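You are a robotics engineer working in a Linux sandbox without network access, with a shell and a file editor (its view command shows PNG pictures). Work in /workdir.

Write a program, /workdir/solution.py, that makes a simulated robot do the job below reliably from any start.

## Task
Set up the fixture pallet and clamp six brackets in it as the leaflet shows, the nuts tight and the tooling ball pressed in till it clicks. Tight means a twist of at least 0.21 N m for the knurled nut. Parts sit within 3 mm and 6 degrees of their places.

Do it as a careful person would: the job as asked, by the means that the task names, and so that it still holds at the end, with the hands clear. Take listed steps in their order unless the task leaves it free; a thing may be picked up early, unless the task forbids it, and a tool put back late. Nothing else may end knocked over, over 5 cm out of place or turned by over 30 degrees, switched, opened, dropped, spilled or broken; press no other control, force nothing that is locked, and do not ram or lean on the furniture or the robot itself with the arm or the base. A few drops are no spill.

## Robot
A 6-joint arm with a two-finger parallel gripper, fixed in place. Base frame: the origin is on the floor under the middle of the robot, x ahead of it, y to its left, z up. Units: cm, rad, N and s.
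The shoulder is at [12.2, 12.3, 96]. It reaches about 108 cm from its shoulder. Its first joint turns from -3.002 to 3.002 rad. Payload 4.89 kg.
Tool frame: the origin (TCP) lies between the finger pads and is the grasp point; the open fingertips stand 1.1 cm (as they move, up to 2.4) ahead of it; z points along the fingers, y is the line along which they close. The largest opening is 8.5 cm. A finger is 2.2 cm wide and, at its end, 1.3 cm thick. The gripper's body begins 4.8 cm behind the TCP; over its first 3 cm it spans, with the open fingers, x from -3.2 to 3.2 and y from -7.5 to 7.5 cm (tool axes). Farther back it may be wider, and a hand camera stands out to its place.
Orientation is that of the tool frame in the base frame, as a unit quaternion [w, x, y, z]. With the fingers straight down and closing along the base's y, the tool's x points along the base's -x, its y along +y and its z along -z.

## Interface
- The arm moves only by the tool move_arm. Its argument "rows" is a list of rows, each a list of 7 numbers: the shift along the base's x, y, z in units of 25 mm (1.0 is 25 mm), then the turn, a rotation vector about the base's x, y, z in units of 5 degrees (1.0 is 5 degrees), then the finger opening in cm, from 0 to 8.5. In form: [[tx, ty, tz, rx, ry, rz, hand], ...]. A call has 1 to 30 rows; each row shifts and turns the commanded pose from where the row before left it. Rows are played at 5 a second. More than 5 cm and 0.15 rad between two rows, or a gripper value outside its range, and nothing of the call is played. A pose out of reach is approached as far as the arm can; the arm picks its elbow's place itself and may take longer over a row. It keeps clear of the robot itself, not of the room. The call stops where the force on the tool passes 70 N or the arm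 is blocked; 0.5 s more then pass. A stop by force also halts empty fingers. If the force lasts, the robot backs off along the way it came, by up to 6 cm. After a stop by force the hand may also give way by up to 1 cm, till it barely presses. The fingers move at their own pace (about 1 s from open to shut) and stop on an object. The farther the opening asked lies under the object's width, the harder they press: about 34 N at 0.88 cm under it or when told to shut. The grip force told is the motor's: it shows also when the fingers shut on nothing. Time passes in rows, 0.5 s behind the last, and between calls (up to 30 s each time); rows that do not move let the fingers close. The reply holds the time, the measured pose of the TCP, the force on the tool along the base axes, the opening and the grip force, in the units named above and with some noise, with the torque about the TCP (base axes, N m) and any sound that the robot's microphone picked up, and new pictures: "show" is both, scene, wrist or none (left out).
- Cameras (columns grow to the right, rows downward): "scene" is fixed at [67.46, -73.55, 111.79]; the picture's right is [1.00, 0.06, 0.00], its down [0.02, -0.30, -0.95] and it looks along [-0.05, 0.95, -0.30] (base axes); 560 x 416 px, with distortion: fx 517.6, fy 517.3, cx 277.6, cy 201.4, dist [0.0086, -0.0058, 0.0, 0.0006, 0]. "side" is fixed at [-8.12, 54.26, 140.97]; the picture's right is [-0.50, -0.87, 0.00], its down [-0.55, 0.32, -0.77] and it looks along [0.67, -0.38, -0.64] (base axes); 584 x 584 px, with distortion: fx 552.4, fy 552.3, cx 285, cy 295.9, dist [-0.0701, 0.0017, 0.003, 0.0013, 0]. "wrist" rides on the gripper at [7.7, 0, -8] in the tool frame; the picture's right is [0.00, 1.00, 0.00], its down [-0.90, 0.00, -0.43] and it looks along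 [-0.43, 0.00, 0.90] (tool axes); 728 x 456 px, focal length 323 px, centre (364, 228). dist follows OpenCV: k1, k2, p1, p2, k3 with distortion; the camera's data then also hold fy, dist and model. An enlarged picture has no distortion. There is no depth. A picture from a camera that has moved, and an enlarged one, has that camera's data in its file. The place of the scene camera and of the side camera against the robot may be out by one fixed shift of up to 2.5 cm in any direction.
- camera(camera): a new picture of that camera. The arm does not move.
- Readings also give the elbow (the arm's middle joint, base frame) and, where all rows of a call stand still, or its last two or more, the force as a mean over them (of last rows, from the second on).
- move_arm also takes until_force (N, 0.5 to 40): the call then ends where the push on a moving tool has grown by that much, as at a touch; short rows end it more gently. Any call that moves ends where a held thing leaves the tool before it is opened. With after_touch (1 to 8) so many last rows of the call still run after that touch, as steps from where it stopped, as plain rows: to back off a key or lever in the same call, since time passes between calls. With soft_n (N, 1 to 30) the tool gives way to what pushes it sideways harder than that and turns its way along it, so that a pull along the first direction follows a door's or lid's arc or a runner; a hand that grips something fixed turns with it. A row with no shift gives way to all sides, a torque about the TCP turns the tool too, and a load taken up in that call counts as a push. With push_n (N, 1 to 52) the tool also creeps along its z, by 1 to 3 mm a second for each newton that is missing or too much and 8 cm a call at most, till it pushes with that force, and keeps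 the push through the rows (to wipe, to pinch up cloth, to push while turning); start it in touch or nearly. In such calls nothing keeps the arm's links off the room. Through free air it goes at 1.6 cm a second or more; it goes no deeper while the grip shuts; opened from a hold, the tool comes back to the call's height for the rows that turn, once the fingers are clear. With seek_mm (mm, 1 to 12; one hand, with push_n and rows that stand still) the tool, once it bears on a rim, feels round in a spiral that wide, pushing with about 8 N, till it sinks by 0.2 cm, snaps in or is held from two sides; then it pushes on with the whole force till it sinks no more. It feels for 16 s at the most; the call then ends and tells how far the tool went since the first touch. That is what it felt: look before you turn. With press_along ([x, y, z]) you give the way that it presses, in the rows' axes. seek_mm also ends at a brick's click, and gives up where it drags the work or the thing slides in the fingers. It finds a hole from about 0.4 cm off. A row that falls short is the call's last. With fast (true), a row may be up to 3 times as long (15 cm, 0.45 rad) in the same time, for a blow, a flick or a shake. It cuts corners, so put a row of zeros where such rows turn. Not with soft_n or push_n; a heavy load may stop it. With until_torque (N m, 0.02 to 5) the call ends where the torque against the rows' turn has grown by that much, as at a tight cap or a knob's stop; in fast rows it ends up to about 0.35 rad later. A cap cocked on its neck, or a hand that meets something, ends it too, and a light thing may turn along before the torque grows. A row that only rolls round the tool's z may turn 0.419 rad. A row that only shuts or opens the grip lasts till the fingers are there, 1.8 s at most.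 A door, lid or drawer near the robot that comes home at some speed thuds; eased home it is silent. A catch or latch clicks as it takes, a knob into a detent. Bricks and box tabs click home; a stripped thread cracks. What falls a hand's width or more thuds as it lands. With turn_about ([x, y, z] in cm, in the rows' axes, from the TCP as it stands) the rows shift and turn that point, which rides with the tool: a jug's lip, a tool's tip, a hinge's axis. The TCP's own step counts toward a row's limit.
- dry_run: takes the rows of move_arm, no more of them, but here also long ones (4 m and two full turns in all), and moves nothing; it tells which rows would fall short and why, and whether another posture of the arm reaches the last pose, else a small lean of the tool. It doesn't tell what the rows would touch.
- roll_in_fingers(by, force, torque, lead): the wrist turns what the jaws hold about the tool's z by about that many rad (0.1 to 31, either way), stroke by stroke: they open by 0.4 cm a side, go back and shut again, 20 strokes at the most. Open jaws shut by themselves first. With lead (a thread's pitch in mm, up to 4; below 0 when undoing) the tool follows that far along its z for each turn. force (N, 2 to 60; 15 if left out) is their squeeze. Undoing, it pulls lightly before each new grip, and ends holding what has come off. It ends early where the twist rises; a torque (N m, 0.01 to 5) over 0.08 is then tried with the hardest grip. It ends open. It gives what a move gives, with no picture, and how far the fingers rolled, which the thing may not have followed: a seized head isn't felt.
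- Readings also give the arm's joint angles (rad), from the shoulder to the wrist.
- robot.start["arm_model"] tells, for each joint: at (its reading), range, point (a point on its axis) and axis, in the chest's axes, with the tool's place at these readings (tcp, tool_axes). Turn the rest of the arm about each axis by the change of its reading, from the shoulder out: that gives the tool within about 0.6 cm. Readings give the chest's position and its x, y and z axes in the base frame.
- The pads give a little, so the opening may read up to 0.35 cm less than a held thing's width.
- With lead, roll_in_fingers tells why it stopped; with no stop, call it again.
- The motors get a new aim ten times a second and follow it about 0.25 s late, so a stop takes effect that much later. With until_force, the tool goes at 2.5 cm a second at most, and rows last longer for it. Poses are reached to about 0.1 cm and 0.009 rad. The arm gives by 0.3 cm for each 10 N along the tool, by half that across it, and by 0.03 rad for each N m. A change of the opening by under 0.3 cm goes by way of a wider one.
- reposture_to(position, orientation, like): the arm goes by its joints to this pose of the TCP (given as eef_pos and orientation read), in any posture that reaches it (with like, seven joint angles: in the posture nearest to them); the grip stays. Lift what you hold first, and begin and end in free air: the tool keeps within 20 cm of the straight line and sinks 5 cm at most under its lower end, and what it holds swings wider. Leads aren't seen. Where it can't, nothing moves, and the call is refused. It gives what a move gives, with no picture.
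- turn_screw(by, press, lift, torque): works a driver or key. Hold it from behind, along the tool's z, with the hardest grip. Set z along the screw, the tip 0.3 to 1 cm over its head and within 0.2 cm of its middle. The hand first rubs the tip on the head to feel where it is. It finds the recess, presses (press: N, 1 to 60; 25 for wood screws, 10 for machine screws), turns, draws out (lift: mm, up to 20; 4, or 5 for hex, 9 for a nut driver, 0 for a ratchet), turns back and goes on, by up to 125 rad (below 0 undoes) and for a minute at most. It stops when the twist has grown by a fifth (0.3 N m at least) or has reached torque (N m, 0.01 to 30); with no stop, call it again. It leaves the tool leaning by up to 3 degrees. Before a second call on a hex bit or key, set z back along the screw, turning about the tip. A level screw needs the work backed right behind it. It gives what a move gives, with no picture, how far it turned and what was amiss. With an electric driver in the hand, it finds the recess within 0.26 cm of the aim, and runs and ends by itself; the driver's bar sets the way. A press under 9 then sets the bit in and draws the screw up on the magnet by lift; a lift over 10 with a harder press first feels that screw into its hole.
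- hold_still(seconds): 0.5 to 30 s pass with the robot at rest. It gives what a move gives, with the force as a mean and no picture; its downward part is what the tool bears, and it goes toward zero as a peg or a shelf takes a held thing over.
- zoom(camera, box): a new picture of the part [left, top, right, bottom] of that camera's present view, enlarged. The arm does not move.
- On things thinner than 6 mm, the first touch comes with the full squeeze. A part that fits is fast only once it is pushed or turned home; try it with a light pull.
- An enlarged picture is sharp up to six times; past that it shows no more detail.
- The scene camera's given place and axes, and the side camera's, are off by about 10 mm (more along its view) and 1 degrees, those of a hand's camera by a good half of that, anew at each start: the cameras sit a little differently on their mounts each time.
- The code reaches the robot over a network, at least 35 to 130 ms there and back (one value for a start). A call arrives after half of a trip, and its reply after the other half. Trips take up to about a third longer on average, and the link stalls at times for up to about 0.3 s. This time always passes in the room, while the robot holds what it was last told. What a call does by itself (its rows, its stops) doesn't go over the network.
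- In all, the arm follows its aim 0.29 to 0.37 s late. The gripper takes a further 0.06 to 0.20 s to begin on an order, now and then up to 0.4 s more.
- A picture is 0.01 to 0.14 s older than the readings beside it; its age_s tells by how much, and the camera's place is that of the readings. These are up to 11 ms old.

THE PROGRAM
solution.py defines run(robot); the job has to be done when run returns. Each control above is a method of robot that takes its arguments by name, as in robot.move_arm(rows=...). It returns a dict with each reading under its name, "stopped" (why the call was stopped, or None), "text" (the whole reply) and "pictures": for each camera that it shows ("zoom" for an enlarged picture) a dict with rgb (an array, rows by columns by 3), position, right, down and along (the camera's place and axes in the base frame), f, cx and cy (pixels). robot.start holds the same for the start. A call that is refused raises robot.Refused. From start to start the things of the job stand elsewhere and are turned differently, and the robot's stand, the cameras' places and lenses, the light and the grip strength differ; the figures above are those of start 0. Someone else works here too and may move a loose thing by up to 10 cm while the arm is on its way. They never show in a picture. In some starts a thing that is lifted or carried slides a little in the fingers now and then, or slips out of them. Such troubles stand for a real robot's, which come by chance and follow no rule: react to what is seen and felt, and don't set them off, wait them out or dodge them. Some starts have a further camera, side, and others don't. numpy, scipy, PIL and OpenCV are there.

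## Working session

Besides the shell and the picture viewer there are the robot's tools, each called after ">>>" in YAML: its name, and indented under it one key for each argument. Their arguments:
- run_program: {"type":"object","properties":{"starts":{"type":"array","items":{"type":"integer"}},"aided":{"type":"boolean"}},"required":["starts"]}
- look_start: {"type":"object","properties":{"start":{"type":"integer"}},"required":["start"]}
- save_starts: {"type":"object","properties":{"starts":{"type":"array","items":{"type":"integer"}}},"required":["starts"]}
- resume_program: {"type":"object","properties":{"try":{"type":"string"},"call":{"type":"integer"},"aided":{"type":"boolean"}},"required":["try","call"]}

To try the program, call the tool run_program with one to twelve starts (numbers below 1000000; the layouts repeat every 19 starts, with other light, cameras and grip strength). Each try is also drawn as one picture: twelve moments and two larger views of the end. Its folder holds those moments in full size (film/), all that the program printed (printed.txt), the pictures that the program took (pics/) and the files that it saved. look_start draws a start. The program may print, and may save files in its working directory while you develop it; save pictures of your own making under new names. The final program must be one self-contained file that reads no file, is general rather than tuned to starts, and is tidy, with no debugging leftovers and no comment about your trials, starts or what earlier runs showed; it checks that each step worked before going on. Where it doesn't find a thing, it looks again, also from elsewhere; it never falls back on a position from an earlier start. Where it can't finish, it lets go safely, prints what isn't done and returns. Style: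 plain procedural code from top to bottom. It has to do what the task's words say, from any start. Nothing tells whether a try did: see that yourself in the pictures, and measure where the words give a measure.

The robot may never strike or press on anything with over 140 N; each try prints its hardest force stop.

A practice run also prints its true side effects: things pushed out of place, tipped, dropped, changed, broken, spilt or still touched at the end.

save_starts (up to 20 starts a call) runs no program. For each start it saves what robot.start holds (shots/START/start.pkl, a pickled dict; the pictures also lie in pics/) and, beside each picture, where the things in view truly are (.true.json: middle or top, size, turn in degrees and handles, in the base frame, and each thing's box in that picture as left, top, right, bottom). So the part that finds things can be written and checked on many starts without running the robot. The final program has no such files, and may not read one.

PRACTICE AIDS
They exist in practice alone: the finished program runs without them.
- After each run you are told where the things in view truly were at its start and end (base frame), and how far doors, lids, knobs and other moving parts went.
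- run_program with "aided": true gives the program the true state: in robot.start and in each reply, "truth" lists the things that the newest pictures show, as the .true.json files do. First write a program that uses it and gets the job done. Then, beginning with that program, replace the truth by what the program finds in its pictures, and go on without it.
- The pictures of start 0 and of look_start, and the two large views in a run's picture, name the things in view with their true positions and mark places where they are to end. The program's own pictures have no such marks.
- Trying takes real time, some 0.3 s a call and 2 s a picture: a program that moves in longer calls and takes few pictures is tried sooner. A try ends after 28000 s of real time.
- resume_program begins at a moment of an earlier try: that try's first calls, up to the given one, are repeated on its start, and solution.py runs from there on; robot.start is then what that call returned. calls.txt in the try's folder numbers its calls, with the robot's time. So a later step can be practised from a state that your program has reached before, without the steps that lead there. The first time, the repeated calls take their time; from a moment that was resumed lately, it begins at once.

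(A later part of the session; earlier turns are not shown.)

```bash
cd /workdir; cat src/c_models* src/d_arm*
```

```text
# ---------------------------------------------------------------- the parts, as made

BENCH_HEIGHT = 74.0     # only a first guess: the pallet's measured height replaces it
PALLET = (-16.4, 16.4, -5.22, 7.62, -2.2, 0.0)
STUDS = (-9.6, 0.0, 9.6)
STUD_TOP = 6.3
BUSH = (4.8, 6.0, 1.6)


def pallet_model():
    model = new_model(0.3)
    add_loop(model, rectangle(*PALLET[:4], 0))
    add_solid(model, block(*PALLET))
    for x in STUDS:
        add_rod(model, x, 0, 0.378, 0, STUD_TOP - 0.1, [0])
        add_circle(model, (x, 0, STUD_TOP), 0.275)
        for y in (-2.8, 2.8):
            add_rod(model, x, y, 0.29, 0, 0.5, [0])
    add_rod(model, *BUSH[:2], 1.0, 0, BUSH[2], [0, BUSH[2]])
    add_circle(model, BUSH, 0.5)
    for x in (-15.6, 15.6):
        for y in (-4.4, 6.8):
            add_circle(model, (x, y, 0.02), 0.435)
    return dict(model, middle=np.array([0, 1.2, 0]))


def nest_model():
    model = new_model(0.2)
    add_box(model, -4.19, 4.19, -3.88, 3.88, 0, 1.2)
    add_rod(model, 0, 0, 0.9, 1.2, 3.35, [1.2, 3.35])
    add_hole(model, 0, 0, 0.45, 3.4)
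    for side in (-1, 1):
        add_hole(model, 0, 2.8 * side, 0.32, 1.2)
        add_loop(model, rectangle(1.04 * side, 3.76 * side, -3.46, 3.46, 1.2))
    return dict(model, middle=np.array([0, 0, 1.2]))


def bracket_model():
    """The big bore is at the +y end."""
    model = new_model(0.15)
    add_box(model, -1.195, 1.195, -3.29, 3.29, 0, 0.7)
    add_box(model, -0.685, 0.685, 1.9, 2.89, 3.28, 3.6)
    add_box(model, -0.685, 0.685, -2.89, -1.9, 3.28, 3.6)
    add_solid(model, block(-0.4, 0.4, -2.8, 2.8, 0.7, 3.0))
    for x in (-0.4, 0.4):
        add_line(model, (x, -1.6, 3.0), (x, 1.6, 3.0))
        add_line(model, (x, -2.8, 0.7), (x, 2.8, 0.7))
    return dict(model, middle=np.array([0, 0, 1.6]))


def bores_model():
    """Only the bracket's two bores: they tell its ends apart."""
    model = dict(bracket_model(), step=0.1, edges=[])
    for x in (-0.4, 0.4):
        add_circle(model, (x, 1.7, 1.9), 0.8, 0)
        add_circle(model, (x, -1.2, 1.8), 0.3, 0)
    return model


def strap_model():
    model = new_model(0.15)
    add_loop(model, rectangle(-3.79, 3.79, -1.38, 1.38, 0))
    add_loop(model, rectangle(-2.6, 2.6, -1.38, 1.38, 1.2))
    add_hole(model, 0, 0, 0.5, 1.2)
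    for end in (-1, 1):
        add_line(model, (3.79 * end, -1.38, 0.8), (3.79 * end, 1.38, 0.8))
        for y in (-1.38, 1.38):
            add_line(model, (3.79 * end, y, 0.8), (2.6 * end, y, 1.2))
            add_line(model, (3.79 * end, y, 0), (3.79 * end, y, 0.8))
    add_solid(model, block(-3.79, 3.79, -1.38, 1.38, 0, 0.8) + rectangle(-2.6, 2.6, -1.38, 1.38, 1.2))
    return dict(model, middle=np.array([0, 0, 0.6]))


def chamfers_model():
    """Only the upper edges of the strap's chamfers: they tell its top from its underside."""
    model = dict(strap_model(), step=0.08, edges=[])
    for x in (-2.6, 2.6):
        add_line(model, (x, -1.2, 1.2), (x, 1.2, 1.2))
    return model


def washer_model():
    model = new_model(0.1)
    add_rod(model, 0, 0, 1.2, 0.03, 0.57, [0.03, 0.57])
    add_hole(model, 0, 0, 0.445, 0.6)
    return dict(model, middle=np.array([0, 0, 0.3]))


def nut_model():
    model = new_model(0.1)
    add_rod(model, 0, 0, 1.47, 0.6, 1.8, [0.6, 1.8])
    add_rod(model, 0, 0, 0.9, 0, 0.6, [0])
    add_hole(model, 0, 0, 0.425, 1.8)
    return dict(model, middle=np.array([0, 0, 1.2]))


def ball_model():
    model = new_model(0.1)
    add_solid(model, prism(0, 0, 0.25, 0, 0.14))
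    add_rod(model, 0, 0, 0.392, 0.14, 1.3, [0.14])
    add_rod(model, 0, 0, 0.795, 1.3, 2.43, [1.3, 2.43])
    add_circle(model, (0, 0, 2.5), 0.735)
    add_rod(model, 0, 0, 0.3, 2.5, 3.1)
    model["balls"].append((np.array([0, 0, 3.63]), 0.623))
    add_solid(model, prism(0, 0, 0.6, 3.5, 3.76) + prism(0, 0, 0.3, 3.1, 4.15))
    return dict(model, middle=np.array([0, 0, 2.2]))


def holder_model():
    """The ball's empty holder stays where it is; it is looked for only because it resembles a washer."""
    model = new_model(0.12)
    add_rod(model, 0, 0, 1.99, 0, 0.28, [0, 0.28])
    add_rod(model, 0, 0, 0.9, 0.28, 1.97, [0.28, 1.97])
    add_circle(model, (0, 0, 1.97), 0.45)
    return dict(model, middle=np.array([0, 0, 0.6]))


MODELS = {"pallet": pallet_model(), "nest": nest_model(), "bracket": bracket_model(), "strap": strap_model(),
          "washer": washer_model(), "nut": nut_model(), "ball": ball_model(), "holder": holder_model(),
          "bores": bores_model(), "chamfers": chamfers_model()}
SIZE = {"nest": (8.4, 7.8, 3.4), "bracket": (2.4, 6.6, 3.6), "strap": (7.6, 2.76, 1.2), "washer": (2.4, 2.4, 0.6),
        "nut": (3.0, 3.0, 1.8), "ball": (1.6, 1.6, 4.3), "holder": (4.0, 4.0, 2.0)}
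POINTS = {kind: points_on(MODELS[kind]["pieces"], 0.5) for kind in SIZE}
ROUND = ("washer", "nut", "ball", "holder")
# The sides on which a part can lie, its underside first, and from what tilt it drops back on to each.
SIDES = {"nest": [((0, 0, -1), 0.4), ((1, 0, 0), 0), ((-1, 0, 0), 0)],
         "bracket": [((0, 0, -1), 0.35), ((0.985, 0, 0.173), 0.2), ((-0.985, 0, 0.173), 0.2), ((0, 0, 1), 0)],
         "strap": [((0, 0, -1), 0.6), ((0, 1, 0), 0.08), ((0, -1, 0), 0.08), ((0, 0, 1), 0.3)],
         "washer": [((0, 0, -1), 0.5)],
         "nut": [((0, 0, -1), 0.25), ((1, 0, 0), 0.08), ((-1, 0, 0), 0.08), ((0, 0, 1), 0.3)],
         "ball": [((0, 0, -1), 0), ((1, 0, 0), 0), ((-1, 0, 0), 0)]}


def middle_of(kind, pose):
    return apply(pose, MODELS[kind]["middle"])


def underside(kind, pose):
    """The height of a part's lowest point."""
    return min(apply(pose, corners)[:, 2].min() for corners in MODELS[kind]["pieces"])


def upright(pose):
    return pose[2, 2] > 0.9999


def turned_over(kind, pose):
    return pose @ make_pose((0, 0, SIZE[kind][2]), (np.pi, 0, 0))


def resting_pose(kind, pose, side, height):
    """The pose turned about the part's middle until a side of it is down, with that side at a height."""
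    down, middle = unit(pose[:3, :3] @ side), flat_pose(*middle_of(kind, pose))
    turn = unit(np.cross(UP, down) + (1e-8, 0, 0)) * np.arccos(np.clip(-down[2], -1, 1))
    pose = middle @ make_pose(turn=turn) @ inverse(middle) @ pose
    return raised(pose, height - underside(kind, pose))


# ---------------------------------------------------------------- the arm and the hand

OPEN = 8.5
LOW_WAY, HIGH_WAY = 6.3, 12.0   # above the bench: the hand and its load clear any loose part, or the full pallet
LANE = 16.0     # how far behind the studs the way between the pallet and the leaflet runs
CAMERA_PITCH = np.radians(25.5)
CAMERA_MOUNT = make_pose((7.7, 0, -8), (0, -CAMERA_PITCH, 0)) @ flat_pose(0, 0, 0, np.pi / 2)


def finger_reach(gap):
    """How far the fingertips stand ahead of the TCP: they swing on 5.7 cm links."""
    return 2.4 - 5.715 + np.sqrt(5.715 ** 2 - (gap / 2 - 0.62) ** 2)


def hand_pieces(gap):
    """The corners of the hand's convex pieces, in the tool frame."""
    tip, half = finger_reach(gap), gap / 2
    inner, outer = (half + 0.65, tip - 4.35), (half + 2.44, tip - 5.0)

    def rounded(*pivots):
        return [(y + 0.7 * np.cos(a), z + 0.7 * np.sin(a)) for y, z in pivots for a in np.arange(8) * np.pi / 4]

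    shapes = [(1.15, [(half - 0.03, tip + 0.04), (half + 0.8, tip + 0.04), (half + 0.8, tip - 3.8), (half - 0.03, tip - 3.8)]),
              (0.8, [(half + 0.7, tip - 0.1), (half + 1.4, tip - 0.7), (half + 1.7, tip - 3.8), (half + 0.7, tip - 3.8)]),
              (0.8, rounded(inner, outer)), (2.0, rounded((1.27, -7.65), inner)), (1.4, rounded((6.7, -3.9), (6.2, -8.7)))]
    pieces = [np.array([(x, side * y, z) for y, z in shape for x in (-width, width)])
              for width, shape in shapes for side in (-1, 1)]
    return pieces + [np.array(rectangle(-1.4, 1.4, -2.5, 2.5, -4.8) + rectangle(-3.3, 3.3, -4.4, 4.4, -7.0)
                              + rectangle(-3.8, 3.8, -4.4, 4.4, -14))]


@lru_cache
def hand_points(gap):
    """Points on the fingers, the hand, the camera, the box opposite it and the wrist, to test for room."""
    pieces, tip = hand_pieces(gap), finger_reach(gap)
    tips = [np.array(block(-1.1, 1.1, side * gap / 2, side * (gap / 2 + 1.3), tip - 1, tip)) for side in (-1, 1)]
    backs = [np.linspace((x, side * (gap / 2 + 1.4), tip - 0.7), (x, side * (gap / 2 + 3.15), tip - 4.7), 6)
             for x in (-0.8, 0, 0.8) for side in (-1, 1)]
    body = [np.array(corners) for corners in (block(3, 10.5, -5, 5, -13, -6.3), block(-7.5, -3, -3.5, 3.5, -15, -8),
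                                              block(-5.5, 5.5, -5.5, 5.5, -30, -15))]
    return np.vstack([points_on(tips + backs + pieces[:4], 0.4), points_on(pieces[4:] + body, 1.0)])


def tool_pose(position, heading, lean=0.0):
    """Fingers down, with the hand camera facing along heading; lean swings the fingers that way."""
    return flat_pose(*position, heading) @ make_pose(turn=(0, np.pi - lean, 0))


def arm_lengths(start):
    arm = start["arm_model"]
    points, axes = np.array(arm["point"]), np.array(arm["axis"])
    flat = points - np.outer((points - points[0]) @ axes[1], axes[1])
    return {"shoulder": points[0] + start["chest position"], "offset": (points[6] - points[0]) @ axes[1],
            "limbs": np.linalg.norm(flat[3] - flat[1]) + np.linalg.norm(flat[4] - flat[3]),
            "wrist": np.linalg.norm(np.cross(flat[6] - flat[4], axes[6])),
            "hand": (np.array(arm["tcp"]) - points[5]) @ axes[6], "roll": arm["range"][6][1]}


def wrist_frame(cell, pose):
    """For a tool pose: the forearm's end as seen from the shoulder, and the ways across the arm and along the wrist."""
    arm = cell["arm"]
    centre = pose[:3, 3] - arm["hand"] * pose[:3, 2] - arm["shoulder"]
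    bearing = np.arctan2(centre[1], centre[0]) - np.arcsin(min(1.0, arm["offset"] / np.hypot(*centre[:2])))
    across = np.array([-np.sin(bearing), np.cos(bearing), 0])
    outward = unit(np.cross(pose[:3, 2], across))
    return centre - arm["wrist"] * outward, across, outward


def posture(cell, pose):
    """For a tool pose: the length that the arm has to spare, and the angle of its last joint."""
    end, across, outward = wrist_frame(cell, pose)
    spare = cell["arm"]["limbs"] - np.linalg.norm(end - cell["arm"]["offset"] * across)
    return spare, np.arctan2(outward @ pose[:3, 1], -outward @ pose[:3, 0])


def forearm_points(cell, pose):
    """Points under the forearm's end, which comes low when the tool leans far."""
    end, across, _ = wrist_frame(cell, pose)
    steps = [(a, b, c) for a in (4, -2, -8, -14, -19) for b, c in ((0, -6), (4.5, -4), (-4.5, -4), (-12, -2))]
    return cell["arm"]["shoulder"] + end + np.array(steps) @ np.array([across, np.cross(across, UP), UP])


def reachable(cell, pose, spare=1.0):
    length, roll = posture(cell, pose)
    return length > spare and abs(roll) < cell["arm"]["roll"] - 0.1


def bearing_of(cell, point):
    """The direction from the arm's axis to a point."""
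    away = np.asarray(point[:2]) - cell["arm"]["shoulder"][:2]
    return np.arctan2(away[1], away[0])


def note(cell, reply):
    """Keep a reply's readings."""
    w, x, y, z = reply["orientation"]
    cell["tool"] = make_pose(reply["eef_pos"], Rotation.from_quat([x, y, z, w]).as_rotvec())
    cell["reply"], cell["gap"] = reply, reply["finger_gap"]
    cell["heard"] += "".join(line for line in reply["text"].splitlines() if line.startswith("heard"))
    return reply


def rows_between(cell, start, goal, stride):
    """Poses from start to goal; the hand rolls the way round that its last joint allows."""
    first, last = posture(cell, start)[1], posture(cell, goal)[1]
    roll = last - first
    swing = turn_of(goal @ flat_pose(0, 0, 0, -roll) @ inverse(start))
    if abs(roll) < 0.5:
        roll, swing = 0.0, turn_of(goal @ inverse(start))
    shift = goal[:3, 3] - start[:3, 3]
    count = int(max(1, np.ceil(np.linalg.norm(shift) / stride), np.ceil((abs(roll) + np.linalg.norm(swing)) / 0.14)))
    poses = []
    for share in np.arange(1, count + 1) / count:
        pose = make_pose(turn=share * swing) @ start @ flat_pose(0, 0, 0, share * roll)
        pose[:3, 3] = start[:3, 3] + share * shift
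        poses.append(pose)
    return poses


def move(cell, goals, opening=None, stride=4.0, rest=0, **options):
    """Move the tool through the goal poses; gives the reason if the move was stopped."""
    if opening is not None:
        cell["opening"] = float(np.clip(opening, 0, OPEN))
    poses = [cell["aim"]]
    for goal in goals:
        if np.abs(goal - poses[-1]).max() > 1e-4:
            poses += rows_between(cell, poses[-1], goal, stride)
    poses += poses[-1:] * rest
    for first in range(0, len(poses) - 1, 30):
        part = poses[first:first + 31]
        rows = [[*((b[:3, 3] - a[:3, 3]) / 2.5).tolist(), *(np.degrees(turn_of(b @ inverse(a))) / 5).tolist(),
                 cell["opening"]] for a, b in zip(part, part[1:])]
        reply = note(cell, cell["robot"].move_arm(rows=rows, show="none", **options))
        cell["aim"] = part[-1]
        if reply["stopped"] or np.abs(difference(cell["aim"], cell["tool"]) * (1, 1, 1, 15, 15, 15)).max() > 0.3:
            cell["aim"] = cell["tool"]
        if reply["stopped"]:
            return reply["stopped"]
    return None


def settle(cell, goal):
    """Correct what the readings show to be left of the way to the goal."""
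    for _ in range(5):
        miss = difference(goal, cell["tool"])
        if (np.abs(miss) < (0.06, 0.06, 0.1, 0.008, 0.008, 0.008)).all():
            return
        cell["aim"] = shifted(goal, -0.7 * miss)
        if move(cell, [goal], rest=1, until_force=10):
            return


def clear_height(cell, heights, pose):
    """How high the tool has to be for the hand and its load to pass over a map of heights."""
    points, grasp = [hand_points(OPEN), hand_points(0.0)], cell["grasp"]
    if grasp:
        points.append(apply(grasp["held"], POINTS[grasp["kind"]]))
    points = apply(pose, np.vstack(points))
    above = points[:, 2] - cell["bench"]
    lift = (np.maximum(grid_values(cell, heights, points) + 2, LOW_WAY) - above).max()
    return pose[2, 3] + max(0.0, min(lift, HIGH_WAY - above.min()))


def route(cell, goal, heights, by_lane):
    """Poses that lead to above a goal, over whatever stands on the way.

    Behind the lane, by the leaflet, the way goes straight in and out; by_lane makes it do so in front of the lane too.
    """
    ends, corners = (cell["aim"], goal), []
    for pose in ends:
        behind = apply(inverse(cell["pallet"]), pose[:3, 3])[1] - LANE
        if span(cell["aim"][:3, 3], goal[:3, 3]) > 10 and (by_lane or behind > 0):
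            lower_by = by_lane * (pose[2, 3] - min(end[2, 3] for end in ends))
            corners.append(flat_pose(*(-behind * cell["pallet"][:3, 1] - lower_by * UP)) @ pose)
    path = [cell["aim"]]
    for corner in corners + [goal]:
        path += rows_between(cell, path[-1], corner, 3.5)
    needed, steps = np.array([clear_height(cell, heights, pose) for pose in path]), np.arange(len(path))
    levels = (needed - 2.0 * (np.abs(steps - steps[:, None]) - 1).clip(0)).max(1)
    return [raised(pose, level - pose[2, 3]) for pose, level in zip(path, levels)]


def travel(cell, goal, opening=None):
    """Go to a pose; a load is carried round by the lane behind the pallet where that keeps it lower."""
    heights = cv2.dilate(np.max([known_heights(cell), cell["others"]], 0), disc(int(3 / GRID)))
    path = route(cell, goal, heights, False)
    if cell["grasp"]:
        other = route(cell, goal, heights, True)
        lowest = min(pose[2, 3] for pose in path + other)
        costs = [sum((pose[2, 3] - lowest + 0.4) * span(pose[:3, 3], last[:3, 3]) for last, pose in zip(way, way[1:]))
                 for way in (path, other)]
        if costs[1] < costs[0] and all(reachable(cell, pose, 0.3) for pose in other):
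            path = other
    return move(cell, path[:1], opening, 2.5) or move(cell, path, stride=4.5) or move(cell, [goal], stride=2.5, rest=1)


# ---------------------------------------------------------------- the hand camera

def add_screens(view, pieces):
    """Note the things that stand in a picture's way."""
    view["screens"] = view.get("screens", []) + [solid_of(corners) for corners in pieces]
    view["unscreened"] = view.get("unscreened", True) & ~silhouette(view, pieces, 3)
    view.setdefault("clear", view["unscreened"])


def make_view(cell, picture, on_hand=True):
    axes = Rotation.from_matrix(np.array([picture["right"], picture["down"], picture["along"]]).T)
    told = make_pose(picture["position"], axes.as_rotvec())
    view = {"rgb": np.ascontiguousarray(picture["rgb"]), "f": picture["f"], "pose": told,
            "centre": np.array([picture["cx"], picture["cy"]]) - 0.5, "gains": cell["gains"]}
    if on_hand:
        view["tool"] = flat_pose(*cell["offset"]) @ told @ inverse(CAMERA_MOUNT)
        view["pose"] = view["tool"] @ cell["mount"]
        add_screens(view, [apply(view["tool"], corners) for corners in hand_pieces(cell["gap"])])
    return view


def wide_view(cell):
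    return make_view(cell, cell["robot"].camera(camera="wrist")["pictures"]["wrist"])


def close_view(cell, point, radius):
    """An enlarged picture that shows radius round a point."""
    lens = dict(cell["lens"], pose=cell["tool"] @ cell["mount"])
    height, width = lens["rgb"].shape[:2]
    half = np.clip(radius * pixels_per_cm(lens, flat_pose(*point)), height / 12, height / 2) * np.array([width / height, 1])
    middle = np.clip(project(lens, point), half, (width, height) - half)
    box = [int(round(edge)) for edge in (*(middle - half), *(middle + half))]
    return make_view(cell, cell["robot"].zoom(camera="wrist", box=box)["pictures"]["zoom"])


def looking_at(point, distance, heading, lean):
    """The tool pose that puts a point in the middle of the hand camera's picture."""
    pose = tool_pose((0, 0, 0), heading, lean)
    pose[:3, 3] = np.asarray(point) - apply(pose @ CAMERA_MOUNT, (0, 0, distance))
    return pose


def viewpoint(cell, point, distance, lean, turn=0.0):
    """A pose that looks at a point from the robot's side, turned aside; it draws back for want of reach or room."""
    for share in np.linspace(0, 1, 25):
        heading = bearing_of(cell, point) + turn * (1 - share)
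        pose = looking_at(point, distance + 8 * share, heading, lean + share * (0.7 - lean))
        points = apply(pose, hand_points(OPEN))
        if reachable(cell, pose, 2) and (points[:, 2] - cell["bench"] > grid_values(cell, cell["others"], points)).all():
            break
    return pose


def open_cell(robot):
    """The state that all steps share."""
    start = robot.start
    cell = {"robot": robot, "arm": arm_lengths(start), "mount": CAMERA_MOUNT, "offset": np.zeros(3), "gains": None,
            "opening": OPEN, "grasp": None, "heard": "", "placed": [], "loose": [], "surveys": 0, "hunts": [],
            "failed grasps": [], "faults": [], "others": np.full(GRID_SHAPE, HIGH_WAY, np.float32)}
    note(cell, start)
    cell["aim"] = cell["tool"]
    cell["offset"] = cell["tool"][:3, 3] - make_view(cell, start["pictures"]["wrist"])["tool"][:3, 3]
    cell["lens"] = make_view(cell, start["pictures"]["wrist"])
    return cell
```

```bash
cd /workdir; cat src/g_pick*
```

```text
# ---------------------------------------------------------------- choosing a grasp

# A grip: the hand's possible turns in the part's frame, the part's width between the fingers, the grip's middle,
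# how far the fingertips go past that middle, how low on the part they may go, and whether it can be fitted so.
ALONG_X, ALONG_Y = np.outer([0, 1], np.pi * UP), np.outer([-0.5, 0.5], np.pi * UP)
ANY, BOSS_FLATS = np.outer(np.arange(24) / 12, np.pi * UP), np.outer(np.arange(0.5, 8) / 4, np.pi * UP)
TOP_TO_FOOT = np.outer([-0.5, 0.5], (np.pi, 0, 0))
GRIPS = {"nest": [(BOSS_FLATS, 1.7, (0, 0, 2.4), 1.05, 1.32, True), (ANY, 1.75, (0, 0, 2.4), 1.05, 1.32, False),
                  (ALONG_X, 7.76, (0, 0, 0.7), 0.6, 0.12, False)],
         "bracket": [(ALONG_X, 5.8, (0, 0, 3.44), 1.7, 0.9, True), (ALONG_X, 5.8, (0, 0, 3.44), 0.85, 0.9, True),
                     (ALONG_Y, 0.8, (0, 0, 3.3), 2.0, 0.9, False), (ALONG_X, 6.58, (0, 0, 0.55), 0.6, 0.12, False),
                     (TOP_TO_FOOT, 3.0, (0, 0, 1.5), 0.8, -9, False)],
         "strap": [(ALONG_X, 2.78, (0, 0, 0.6), 0.48, 0.12, True), (ALONG_Y, 7.6, (0, 0, 0.55), 0.6, 0.12, False),
                   (ALONG_X, 2.78, (1.6, 0, 0.6), 0.48, 0.12, False), (ALONG_X, 2.78, (-1.6, 0, 0.6), 0.48, 0.12, False),
                   (TOP_TO_FOOT, 1.2, (0, 0, 0.6), 1.0, -9, False)],
         "washer": [(ANY, 2.37, (0, 0, 0.3), 0.75, -0.45, True)],
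         "nut": [(ANY, 2.95, (0, 0, 1.2), 1.03, 0.15, True), (TOP_TO_FOOT, 1.8, (0, 0, 0.9), 1.0, -9, False)],
         "ball": [(ANY, 1.57, (0, 0, 1.9), 0.46, 1.42, True), (ANY, 1.57, (0, 0, 1.9), 0.8, 0.15, False),
                  (TOP_TO_FOOT, 4.25, (0, 0, 2.13), 0.6, -9, False)]}
LEANS = np.radians([0, 10, 20, 30, 38, 45, -10, -20, -30, -40, -50, -57])
FINGER_HALF = 1.1
STAND_OFF = 5.5


def obstacle_maps(cell, part=None):
    """Height maps of what stands round a part, with several margins, and the cost of reaching into each."""
    known, others = known_heights(cell, part), cell["others"]
    if part:
        others = without(cell, others, part["kind"], part["pose"])
    maps = [known, cv2.dilate(known, disc(1)), cv2.dilate(known, disc(3)),
            cv2.erode(others, disc(3)), others, cv2.dilate(others, disc(2)), cell["blue"], cv2.dilate(cell["blue"], disc(1))]
    return np.array(maps), np.array([6, 2, 0.3, 3, 1.5, 0.3, 3, 1])


def clash(cell, maps, tool, gaps):
    """The cost of having the hand at a pose, with its fingers at each of some gaps."""
    points = np.vstack([apply(tool, hand_points(gap)) for gap in gaps] + [forearm_points(cell, tool)])
    above = points[:, 2] - cell["bench"]
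    depths = (grid_values(cell, maps[0], points) - above).max(1).clip(0)
    return 100.0 * (above.min() < 0.03) + maps[1] @ np.log2(1 + 2 * depths)


def placings(cell, kind, target, held):
    """The ways round that the part may sit at its target and the arm can put it there, the easiest first."""
    poses = [target @ flat_pose(0, 0, 0, turn) for turn in ((0,) if kind == "bracket" else (0, np.pi))]
    poses = [pose for pose in poses if reachable(cell, raised(pose, 9) @ inverse(held), 0.5)]
    return sorted(poses, key=lambda pose: abs(posture(cell, pose @ inverse(held))[1]))


def resting_side(kind, held):
    """The side, underside first, on to which a held part can be let drop without the hand touching the bench.

    Gives that side and the direction in the part that points down as it is let go, or None.
    """
    body = hand_points(OPEN)[hand_points(OPEN)[:, 2] < -3]
    for side, tilt in SIDES[kind]:
        down = held[:3, :3] @ side
        lean = np.arctan2(down[0], down[2])
        down = apply(make_pose(turn=(0, -np.sign(lean) * np.clip(abs(lean) - 0.5, 0, tilt), 0)), down)
        if down[2] > 0.5 and abs(down[1]) < 0.3 and (body @ down).max() < (apply(held, POINTS[kind]) @ down).max() - 0.1:
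            return side, down @ held[:3, :3]
    return None


def finger_place(past, floors, asides):
    """How well the fingers cover a grip's middle, how far they go past it and how far they shift along their width.

    They keep above some floors, each given by its depth under that middle and by the fingers' lean on it.
    """
    places = []
    for aside in asides:
        depth = min([past] + [(height - FINGER_HALF * abs(np.sin(lean)) - aside * np.sin(lean)) / np.cos(lean)
                              for height, lean in floors if np.cos(lean) > 0.1])
        places.append((min(depth, FINGER_HALF - abs(aside)) - 0.01 * abs(aside), depth, aside))
    return max(places)


def grasp_options(cell, part):
    """Every way to take a part as it lies, with a first cost that leaves its surroundings aside."""
    kind, pose, options = part["kind"], part["pose"], []
    if kind in ROUND:
        bearing = bearing_of(cell, pose[:3, 3])
        front = (0.02 * np.cos(bearing), 0.02 * np.sin(bearing), 1) @ pose[:3, :3]
        pose = pose @ flat_pose(0, 0, 0, np.arctan2(front[1], front[0]))
    on_peg = kind == "washer" and 1.4 < pose[2, 3] - cell["bench"] < 2.0
    floor = underside(kind, pose) + (-0.48 if on_peg else 0.12)
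    for number, (turns, width, middle, past, lowest, fit) in enumerate(GRIPS[kind]):
        for turn in turns:
            frame = pose @ make_pose(middle, turn)
            plumb, cant = np.arctan2(-frame[2, 0], frame[2, 2]), abs(frame[2, 1])
            if cant > 0.6:
                continue
            for swing in np.unique(np.r_[0, plumb + LEANS].round(3)):
                lean = wrap(swing - plumb)
                floors = [(frame[2, 3] - floor - cant * width / 2, lean), (middle[2] - lowest, swing)]
                cover, depth, aside = finger_place(past, floors, (0,) if swing == 0 else (0, -0.35, 0.35, -0.7, 0.7))
                if abs(lean) > 1.01 or cover < 0.02 or (lowest > 0.5 and abs(wrap(swing)) > 1.6):
                    continue
                tool = frame @ tool_pose((0, 0, 0), 0, swing) @ flat_pose(aside, 0, depth - finger_reach(width))
                held = inverse(tool) @ (pose @ flat_pose(0, 0, 0, turn[2]) if kind in ROUND else pose)
                options.append({"cost": 0.3 * number + abs(lean) + cant + 3 * max(0.0, 0.17 - cover), "kind": kind,
                                "tool": tool, "held": held, "width": width, "depth": depth, "fit": fit and swing == 0})
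    return options


def alike(pose, other, distance):
    return (np.abs(difference(pose, other)) < (distance, distance, distance, 0.3, 0.3, 0.3)).all()


def plan_grasp(cell, part, target, maps):
    """The cheapest grasp of a part, or None; a grasp that is not fit for placing serves to move or turn it first."""
    best, detour = {"cost": 50.0}, 1 + part["moves"]
    options = grasp_options(cell, part)
    for grasp in sorted(options, key=lambda grasp: grasp["cost"] + 2 * detour * (not grasp["fit"])):
        tool, cost = grasp["tool"], grasp["cost"]
        if cost + 2 * detour * (not grasp["fit"]) > best["cost"]:
            break
        if not (reachable(cell, tool, 0.6) and reachable(cell, raised(tool, 3), 0.3)):
            continue
        fit = grasp["fit"] and bool(placings(cell, part["kind"], target, grasp["held"]))
        if not fit:
            rest = resting_side(part["kind"], grasp["held"])
            if rest is None:
                continue
            cost += detour * (5 + 3 * round(rest[0][2])) + 0.8 * np.arccos(min(1.0, grasp["held"][2, :3] @ rest[1])) ** 3
        cost += 0.04 * abs(posture(cell, tool)[1])
        cost += 0.08 * np.linalg.norm(difference(tool, cell["tool"])[3:]) * (span(tool[:3, 3], cell["tool"][:3, 3]) < 6)
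        cost += 4.0 * sum(alike(tool, other, 0.6) for other in cell["failed grasps"])
        for room, extra in ((1.5, 0.0), (0.7, 0.35)):
            if cost + extra < best["cost"]:
                opening = min(OPEN, grasp["width"] + room)
                total = cost + extra + clash(cell, maps, tool, (opening, grasp["width"]))
                if total < best["cost"]:
                    best = dict(grasp, cost=total, fit=fit, opening=opening, part=part)
    return best if "tool" in best else None


def on_pallet(cell, part):
    local = apply(inverse(cell["pallet"]) @ part["pose"], POINTS[part["kind"]])
    return bool(((np.abs(local[:, 0]) < PALLET[1]) & (local[:, 1] > PALLET[2]) & (local[:, 1] < PALLET[3])).any())


def easiest_part(cell, kind, target):
    """The loose part of a kind to take next: one that is in the way on the pallet, else the easiest; or None."""
    choices = [(-np.inf, None)]
    for part in cell["loose"]:
        grasp = part["kind"] == kind and plan_grasp(cell, part, target, obstacle_maps(cell, part))
        if grasp:
            choices.append((30 * on_pallet(cell, part) + 2 * part["moves"] - grasp["cost"], part))
    return best_of(choices)[1]


# ---------------------------------------------------------------- picking a part up and standing it down

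def backed_off(cell, tool):
    """The pose from which a grasp is approached."""
    for distance in (STAND_OFF, 4.0):
        pose = tool @ flat_pose(0, 0, -distance)
        if reachable(cell, pose, 0.3):
            break
    return pose


def let_go(cell, opening):
    cell["grasp"] = None
    move(cell, [], opening, rest=3)
    move(cell, [backed_off(cell, cell["aim"])], stride=1.5, rest=1)


def holding(cell):
    return cell["gap"] > 0.3 and cell["reply"]["grip_force"] > 8


def holding_well(cell):
    return holding(cell) and -0.4 < cell["gap"] - cell["grasp"]["width"] < 0.3


def close_on(cell, grasp):
    """Go down round a part and shut the fingers; True if they hold it, else they let go again.

    If a finger comes down on something beside the part, the shallower grasp serves only to move the part.
    """
    tool = grasp["tool"]
    move(cell, [tool @ flat_pose(0, 0, -4.5)], grasp["opening"], rest=1)
    for _ in range(2):
        if not move(cell, [tool @ flat_pose(0, 0, -0.6)], stride=0.5, until_force=6):
            move(cell, [tool], stride=0.2, rest=1, until_force=6)
        short = np.linalg.norm(difference(tool, cell["tool"])[:3])
        if short < 0.4:
            settle(cell, tool)
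            break
    if short < max(0.4, grasp["depth"] + 0.25):
        move(cell, [], 0, rest=2)
        held = inverse(cell["tool"]) @ tool @ grasp["held"]
        cell["grasp"] = dict(grasp, plan=grasp, held=held, fit=grasp["fit"] and short < 0.4)
        if holding_well(cell):
            return True
    let_go(cell, grasp["opening"])
    return False


def hover_over(cell, part, target):
    """Go over a part and measure it, till the grasp that suits it best is the one under the hand; gives it, or None."""
    kind, hover = part["kind"], np.eye(4)
    sure, part["sure"] = part["sure"], False
    for _ in range(4):
        grasp = plan_grasp(cell, part, target, obstacle_maps(cell, part))
        if grasp is None or alike(grasp["tool"], hover, 1.5):
            return grasp
        hover = grasp["tool"]
        if travel(cell, backed_off(cell, hover), grasp["opening"]):
            cell["failed grasps"].append(hover)
            return None
        seen = look_closely(cell, kind, part["pose"])
        if seen is not None:
            part["pose"] = seen
        elif not sure:
            forget(cell, part)
            hunt(cell, kind, part["pose"][:3, 3])
            return None
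    return None


def pick(cell, part, target):
    """Take a part and lift it; True if it came up in the fingers."""
    grasp = hover_over(cell, part, target)
    if grasp is None:
        return False
    if close_on(cell, grasp):
        if not (move(cell, [raised(cell["aim"], 3)], stride=0.5, until_force=25) and holding(cell)):
            forget(cell, part)
            cell["others"] = without(cell, cell["others"], part["kind"], part["pose"])
            return holding(cell)
        move(cell, [grasp["tool"]], stride=0.5, until_force=6)
        let_go(cell, grasp["opening"])
    cell["failed grasps"].append(grasp["tool"])
    return False


def measure_held(cell):
    """Measure how the part lies in the fingers, in which it may have slid or swung; False if it is not held well."""
    if not holding_well(cell):
        return False
    grasp = cell["grasp"]
    kind, fits, down = grasp["kind"], [(0.4, None)], -cell["tool"][2, :3]
    view = close_view(cell, middle_of(kind, cell["tool"] @ grasp["held"]) - 0.4 * UP, max(SIZE[kind]) / 2 + 1.0)
    for pitch, twist in [(0, 0), (-0.15, 0), (0.15, 0)] + [(0, -0.1), (0, 0.1)] * (kind == "nest"):
        for slide in (0, 0.3, 0.6, 0.9, 1.2, -0.3, -0.6):
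            start = shifted(grasp["held"], np.r_[slide * down, 0, pitch, twist])
            held = shifted(start, fit_edges(MODELS[kind], lambda v: [(view, view["tool"] @ shifted(start, v))],
                                            (0.3, 0.2, 0.3, 0.02, 0.08, 0.03), (0.35, 0.25, 0.15, 0.08, 0.05)))
            fits.append((agreement(view, MODELS[kind], view["tool"] @ held, 0.04), held))
            if fits[-1][0] > 0.7:
                break
        if best_of(fits)[0] > 0.6:
            break
    if best_of(fits)[1] is not None:
        grasp["held"] = inverse(cell["tool"]) @ view["tool"] @ best_of(fits)[1]
    return True


def free_spots(cell, maps, release):
    """For each way round, a few places well apart at which there is room to let the held part go: (cost, shift)."""
    grasp, spots = cell["grasp"], []
    room = GRID * cv2.distanceTransform((maps[0][[0, 4, 6]].max(0) == 0) * cv2.erode(cell["open"], disc(5)), cv2.DIST_L2, 5)
    places = bench_grid(cell, 0)[::4, ::4][room[::4, ::4] > 1]
    for turn in np.arange(-6, 6) * np.pi / 6:
        points = apply(flat_pose(0, 0, 0, turn) @ release, POINTS[grasp["kind"]])
        spare = grid_values(cell, room, places[:, None] + points).min(1, initial=4.0)
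        costs = 3 / (spare + 0.01) + 0.015 * np.linalg.norm(places - cell["tool"][:3, 3], axis=1) + 0.05 * abs(turn)
        found = []
        while len(found) < 8 and costs.min(initial=6) < 6:
            cost, place = costs.min(), places[costs.argmin()]
            costs[np.linalg.norm(places - place, axis=1) < 6] = 6
            tool = flat_pose(*place, turn) @ release @ inverse(grasp["held"])
            if reachable(cell, tool) and reachable(cell, backed_off(cell, tool)):
                found.append((cost + clash(cell, maps, raised(tool, 0.6), (grasp["opening"],)), flat_pose(*place, turn)))
        spots += found
    return sorted(spots, key=lambda item: item[0])


def choose_spot(cell, target):
    """Where the held part can be taken well again: its poses as it is let go and at rest; else where it came from."""
    grasp, maps = cell["grasp"], obstacle_maps(cell)
    kind, (side, down) = grasp["kind"], resting_side(grasp["kind"], grasp["held"]) or (-UP, -UP)
    release = resting_pose(kind, cell["tool"] @ grasp["held"], down, 0)
    release = flat_pose(*-middle_of(kind, release)[:2], 0) @ release
    rest = resting_pose(kind, release, side, 0)
    least, best = 40.0, (grasp["tool"] @ grasp["held"],) * 2
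    for cost, shift in free_spots(cell, maps, release):
        later = cost + 2 * (side[2] > -1) < least and plan_grasp(cell, new_part(kind, shift @ rest), target, maps)
        if later and cost + later["cost"] < least:
            least, best = cost + later["cost"], (shift @ release, shift @ rest)
    return best


def set_down(cell, target):
    """Stand the held part down where it is easy to take again, and note it there."""
    grasp, (release, rest) = cell["grasp"], choose_spot(cell, target)
    travel(cell, raised(release, 2.5) @ inverse(grasp["held"]))
    if not holding(cell):
        return
    measure_held(cell)
    if not move(cell, [raised(release, 1) @ inverse(grasp["held"])], stride=0.5, until_force=6):
        move(cell, [raised(release, -0.3) @ inverse(grasp["held"])], stride=0.15, until_force=4)
    let_go(cell, grasp["opening"])
    cell["loose"].append(new_part(grasp["kind"], rest, grasp["part"]["moves"] + 1))
```

```bash
cd /workdir; cat src/h_place*
```

```text
# ---------------------------------------------------------------- fitting a part

# Heights in the pallet's frame: of a seated part's underside, of the first thing that it meets on its way down,
# and of what the fingertips would meet.
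SEAT = {"nest": 0.0, "bracket": 0.8, "strap": 3.8, "washer": 5.0, "nut": 5.6, "ball": 0.3}
ENTRY = {"nest": STUD_TOP, "bracket": 1.2, "strap": STUD_TOP, "washer": STUD_TOP, "nut": STUD_TOP, "ball": BUSH[2]}
TIP_FLOOR = {"nest": 0.0, "bracket": 1.2, "strap": 3.0, "washer": 5.0, "nut": 5.0, "ball": BUSH[2]}
NUT_PITCH_MM, NUT_TWIST = 1.25, 0.33


def targets(cell):
    """Every part and its place, in the leaflet's order."""
    places = [("nest", x, 0, 0) for x in STUDS]
    places += [("bracket", x + side, 0, 0) for x in STUDS for side in (-2.4, 2.4)]
    places += [("strap", x, 0, 0) for x in STUDS]
    places += [(kind, x, 0, np.pi / 2) for kind in ("washer", "nut") for x in STUDS]
    places += [("ball", *BUSH[:2], np.pi / 2)]
    return [(kind, cell["pallet"] @ flat_pose(x, y, SEAT[kind], yaw)) for kind, x, y, yaw in places]


def height_left(cell, place):
    """How far the held part is above its seat."""
    return (cell["tool"] @ cell["grasp"]["held"])[2, 3] - place[2, 3]


def lower(cell, place, height, force):
    """Lower the held part towards a height above its seat, until it presses with the force."""
    goal = raised(place, height) @ inverse(cell["grasp"]["held"])
    return move(cell, [raised(cell["aim"], goal[2, 3] - cell["aim"][2, 3])], stride=0.3, until_force=force)


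def line_up(cell, pose):
    """Bring the held part to a pose, as exactly as the arm can."""
    goal = pose @ inverse(cell["grasp"]["held"])
    move(cell, [goal], stride=0.8, rest=1, until_force=10)
    settle(cell, goal)


def insert(cell, place):
    """Put the held part in its place; False if it will not go there or has left the fingers."""
    grasp = cell["grasp"]
    kind, entry = grasp["kind"], ENTRY[grasp["kind"]] - SEAT[grasp["kind"]]
    if travel(cell, raised(place, entry + 2.2) @ inverse(grasp["held"])):
        return False
    for attempt in range(5):
        if not measure_held(cell):
            return False
        aside = flat_pose(0.09 * np.cos(2.2 * attempt), 0.09 * np.sin(2.2 * attempt), 0) if attempt > 1 else np.eye(4)
        line_up(cell, raised(place @ aside, entry + 0.4))
        tips = (cell["tool"][2, 3] - finger_reach(grasp["width"])) - height_left(cell, place) - cell["pallet"][2, 3]
        stop_at = max(-0.3, TIP_FLOOR[kind] + 0.05 - tips)
        enough = {"nut": entry + 0.1, "ball": entry - 0.5}.get(kind, max(stop_at, 0) + 0.15)
        if kind == "nest" and (not lower(cell, place, entry - 1.0, 8) or height_left(cell, place) < entry - 0.5):
            lower(cell, place, 1.1, 25)
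            if not measure_held(cell):
                return False
            if abs(difference(cell["tool"] @ grasp["held"], place)[5]) > 0.012:
                line_up(cell, raised(place, 1.1))
        lower(cell, place, stop_at, 8)
        if (height_left(cell, place) > enough and not measure_held(cell)) or height_left(cell, place) > entry + 0.6:
            return False
        if enough < height_left(cell, place) < entry - 0.5:
            lower(cell, place, stop_at, 18)
        if height_left(cell, place) < enough + 0.35 * (kind == "nest"):
            return holding(cell)
        move(cell, [raised(cell["aim"], max(0.5, entry + 1.0 - height_left(cell, place)))], stride=0.8, rest=1)
    return False


def tighten(cell):
    """Run the held nut down in the fingers until it takes the twist; True if it did."""
    for _ in range(5):
        reply = note(cell, cell["robot"].roll_in_fingers(by=31, force=15, torque=NUT_TWIST, lead=NUT_PITCH_MM))
        cell["aim"] = cell["tool"]
        if reply["stopped"]:
            return "rose to the torque" in reply["stopped"]
    return False


def press_home(cell):
    """Press the held ball into the bush until it clicks, and on to its seat; True if the click was heard."""
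    for force in (15, 22, 30, 38):
        move(cell, [raised(cell["aim"], -1.5)], stride=0.1, until_force=force)
        if "snap" in cell["heard"]:
            move(cell, [raised(cell["aim"], -1.0)], stride=0.1, until_force=10)
            return True
    return False


def measure_seat(cell, kind, target):
    """The pose of the part that is at a target under the hand; None if none is to be seen there."""
    model, fits = MODELS[kind], [(0.45, None)]
    view = close_view(cell, middle_of(kind, target), max(SIZE[kind]) / 2 + 0.8)
    add_screens(view, pieces_of([(other, pose) for other, pose in cell["placed"] if span(pose[:3, 3], target[:3, 3]) < 8]))
    play = 0.15 if kind == "bracket" else 0.05
    for height in (0, 0.4, 0.8):
        pose = raised(target, height)
        if kind not in ROUND and (height or kind == "strap"):
            pose = search([view], model, pose, 0.2, np.radians(np.arange(-90, 90, 2)), 0.08)[1]
        pose = refine([view], model, pose, (play, play, 0.2, 1e-4 if kind in ROUND else 0.02), (0.3, 0.2, 0.1, 0.06))
        fits.append((likeness([view], kind, pose, 0.05), pose))
        if fits[-1][0] > 0.8:
            break
    pose = best_of(fits)[1]
    return with_ends_told(view, pose) if kind == "bracket" and pose is not None else pose


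def seated(pose, target):
    return (np.abs(difference(pose, target)) < (0.2, 0.2, 0.27, 1, 1, 0.06)).all()


def note_seat(cell, kind, target):
    """Count the part at a target under the hand as placed if it sits well, else as loose; look round if it is gone."""
    pose = measure_seat(cell, kind, target)
    if pose is None:
        hunt(cell, kind, target[:3, 3])
    elif seated(pose, target):
        cell["placed"].append((kind, target))
    else:
        cell["loose"].append(new_part(kind, pose))


def fasten(cell, place, target):
    """Tighten the held nut or press the held ball home; take hold of it again if it is not both fast and down."""
    plan = cell["grasp"]["plan"]
    kind = plan["kind"]
    for tries_left in (2, 1, 0):
        fast = tighten(cell) if kind == "nut" else press_home(cell)
        felt = raised(target, height_left(cell, place))
        let_go(cell, plan["width"] + 1.2)
        seen = measure_seat(cell, kind, target)
        down = seated(felt if seen is None else seen, target)
        if (fast and down) or seen is None or not tries_left:
            break
        if not close_on(cell, dict(plan, tool=raised(place, seen[2, 3] - place[2, 3]) @ inverse(plan["held"]))):
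            break
    if fast and (down or seen is not None):
        cell["placed"].append((kind, target))
        cell["faults"] += [f"a {kind} is fast but not down on its seat"] * (not down)
    elif seen is not None:
        cell["loose"].append(new_part(kind, seen))
    else:
        hunt(cell, kind, target[:3, 3])


def check_placed(cell, near=None):
    """Look again at the uppermost parts that lie loose on the pallet, or at those of them near a point."""
    for kind, target in list(cell["placed"]):
        covered = any(span(pose[:3, 3], target[:3, 3]) < 3 and pose[2, 3] > target[2, 3] + 0.3 for _, pose in cell["placed"])
        if not (covered or kind in ("nut", "ball") or (near is not None and span(near, target[:3, 3]) > 14)):
            travel(cell, viewpoint(cell, middle_of(kind, target), 20, 0), OPEN)
            cell["placed"] = [item for item in cell["placed"] if item[1] is not target]
            note_seat(cell, kind, target)


def fit_part(cell, part, target):
    """Take a part and fit it at the target, or stand it where it can be taken better; if it falls, look for it."""
    kind, mishap = part["kind"], None
    if pick(cell, part, target):
        grasp, cell["heard"] = cell["grasp"], ""
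        places = placings(cell, kind, target, grasp["held"]) if grasp["fit"] else []
        if not (places and insert(cell, places[0])):
            mishap = target[:3, 3] if places else None
            if holding(cell):
                set_down(cell, target)
        elif kind in ("nut", "ball"):
            fasten(cell, places[0], target)
        else:
            let_go(cell, grasp["width"] + 1.2)
            note_seat(cell, kind, target)
    if cell["grasp"]:
        mishap, cell["grasp"] = cell["tool"][:3, 3], None
    if mishap is not None:
        check_placed(cell, mishap)
        hunt(cell, kind, mishap)


# ---------------------------------------------------------------- the job

def assemble(cell):
    """Fill the empty places, kind by kind and from the far end, until all are filled or nothing comes of it any more."""
    places, most, setbacks, stage = targets(cell), 0, 0, "nest"
    survey(cell)
    while setbacks < 20:
        empty = [(kind, target) for kind, target in places if all(target is not pose for _, pose in cell["placed"])]
        if not empty:
            return
        kind = empty[0][0]
        if kind != stage:
            stage = kind
            check_placed(cell)
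            continue
        sources = [part["pose"][:3, 3] for part in cell["loose"] if part["kind"] == kind]
        target = max((pose for other, pose in empty if other == kind),
                     key=lambda pose: sum(span(source, pose[:3, 3]) for source in sources))
        part = easiest_part(cell, kind, target)
        if part:
            fit_part(cell, part, target)
        else:
            search_bench(cell, kind)
        setbacks = 0 if len(cell["placed"]) > most else setbacks + (1 if part else 3)
        most = max(most, len(cell["placed"]))


def run(robot):
    cell = open_cell(robot)
    try:
        for _ in range(3):
            pallet = find_pallet(cell)
            if pallet is not None and calibrate(cell, pallet):
                assemble(cell)
                move(cell, [raised(cell["aim"], 10)], rest=1)
                break
    except robot.Refused as refusal:
        print("The robot refused a call:", refusal)
        cell["aim"] = cell["tool"]
        if cell["grasp"]:
            move(cell, [raised(cell["aim"], -15)], stride=0.5, until_force=5)
            let_go(cell, cell["grasp"]["opening"])
    left = [f"{count} x {kind} not fitted" for kind, count in still_needed(cell).items() if count and kind in SEAT]
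    left += cell["faults"]
    print(f"Not done: {', '.join(left)}." if left else "All parts are fitted, tight and checked.")
```

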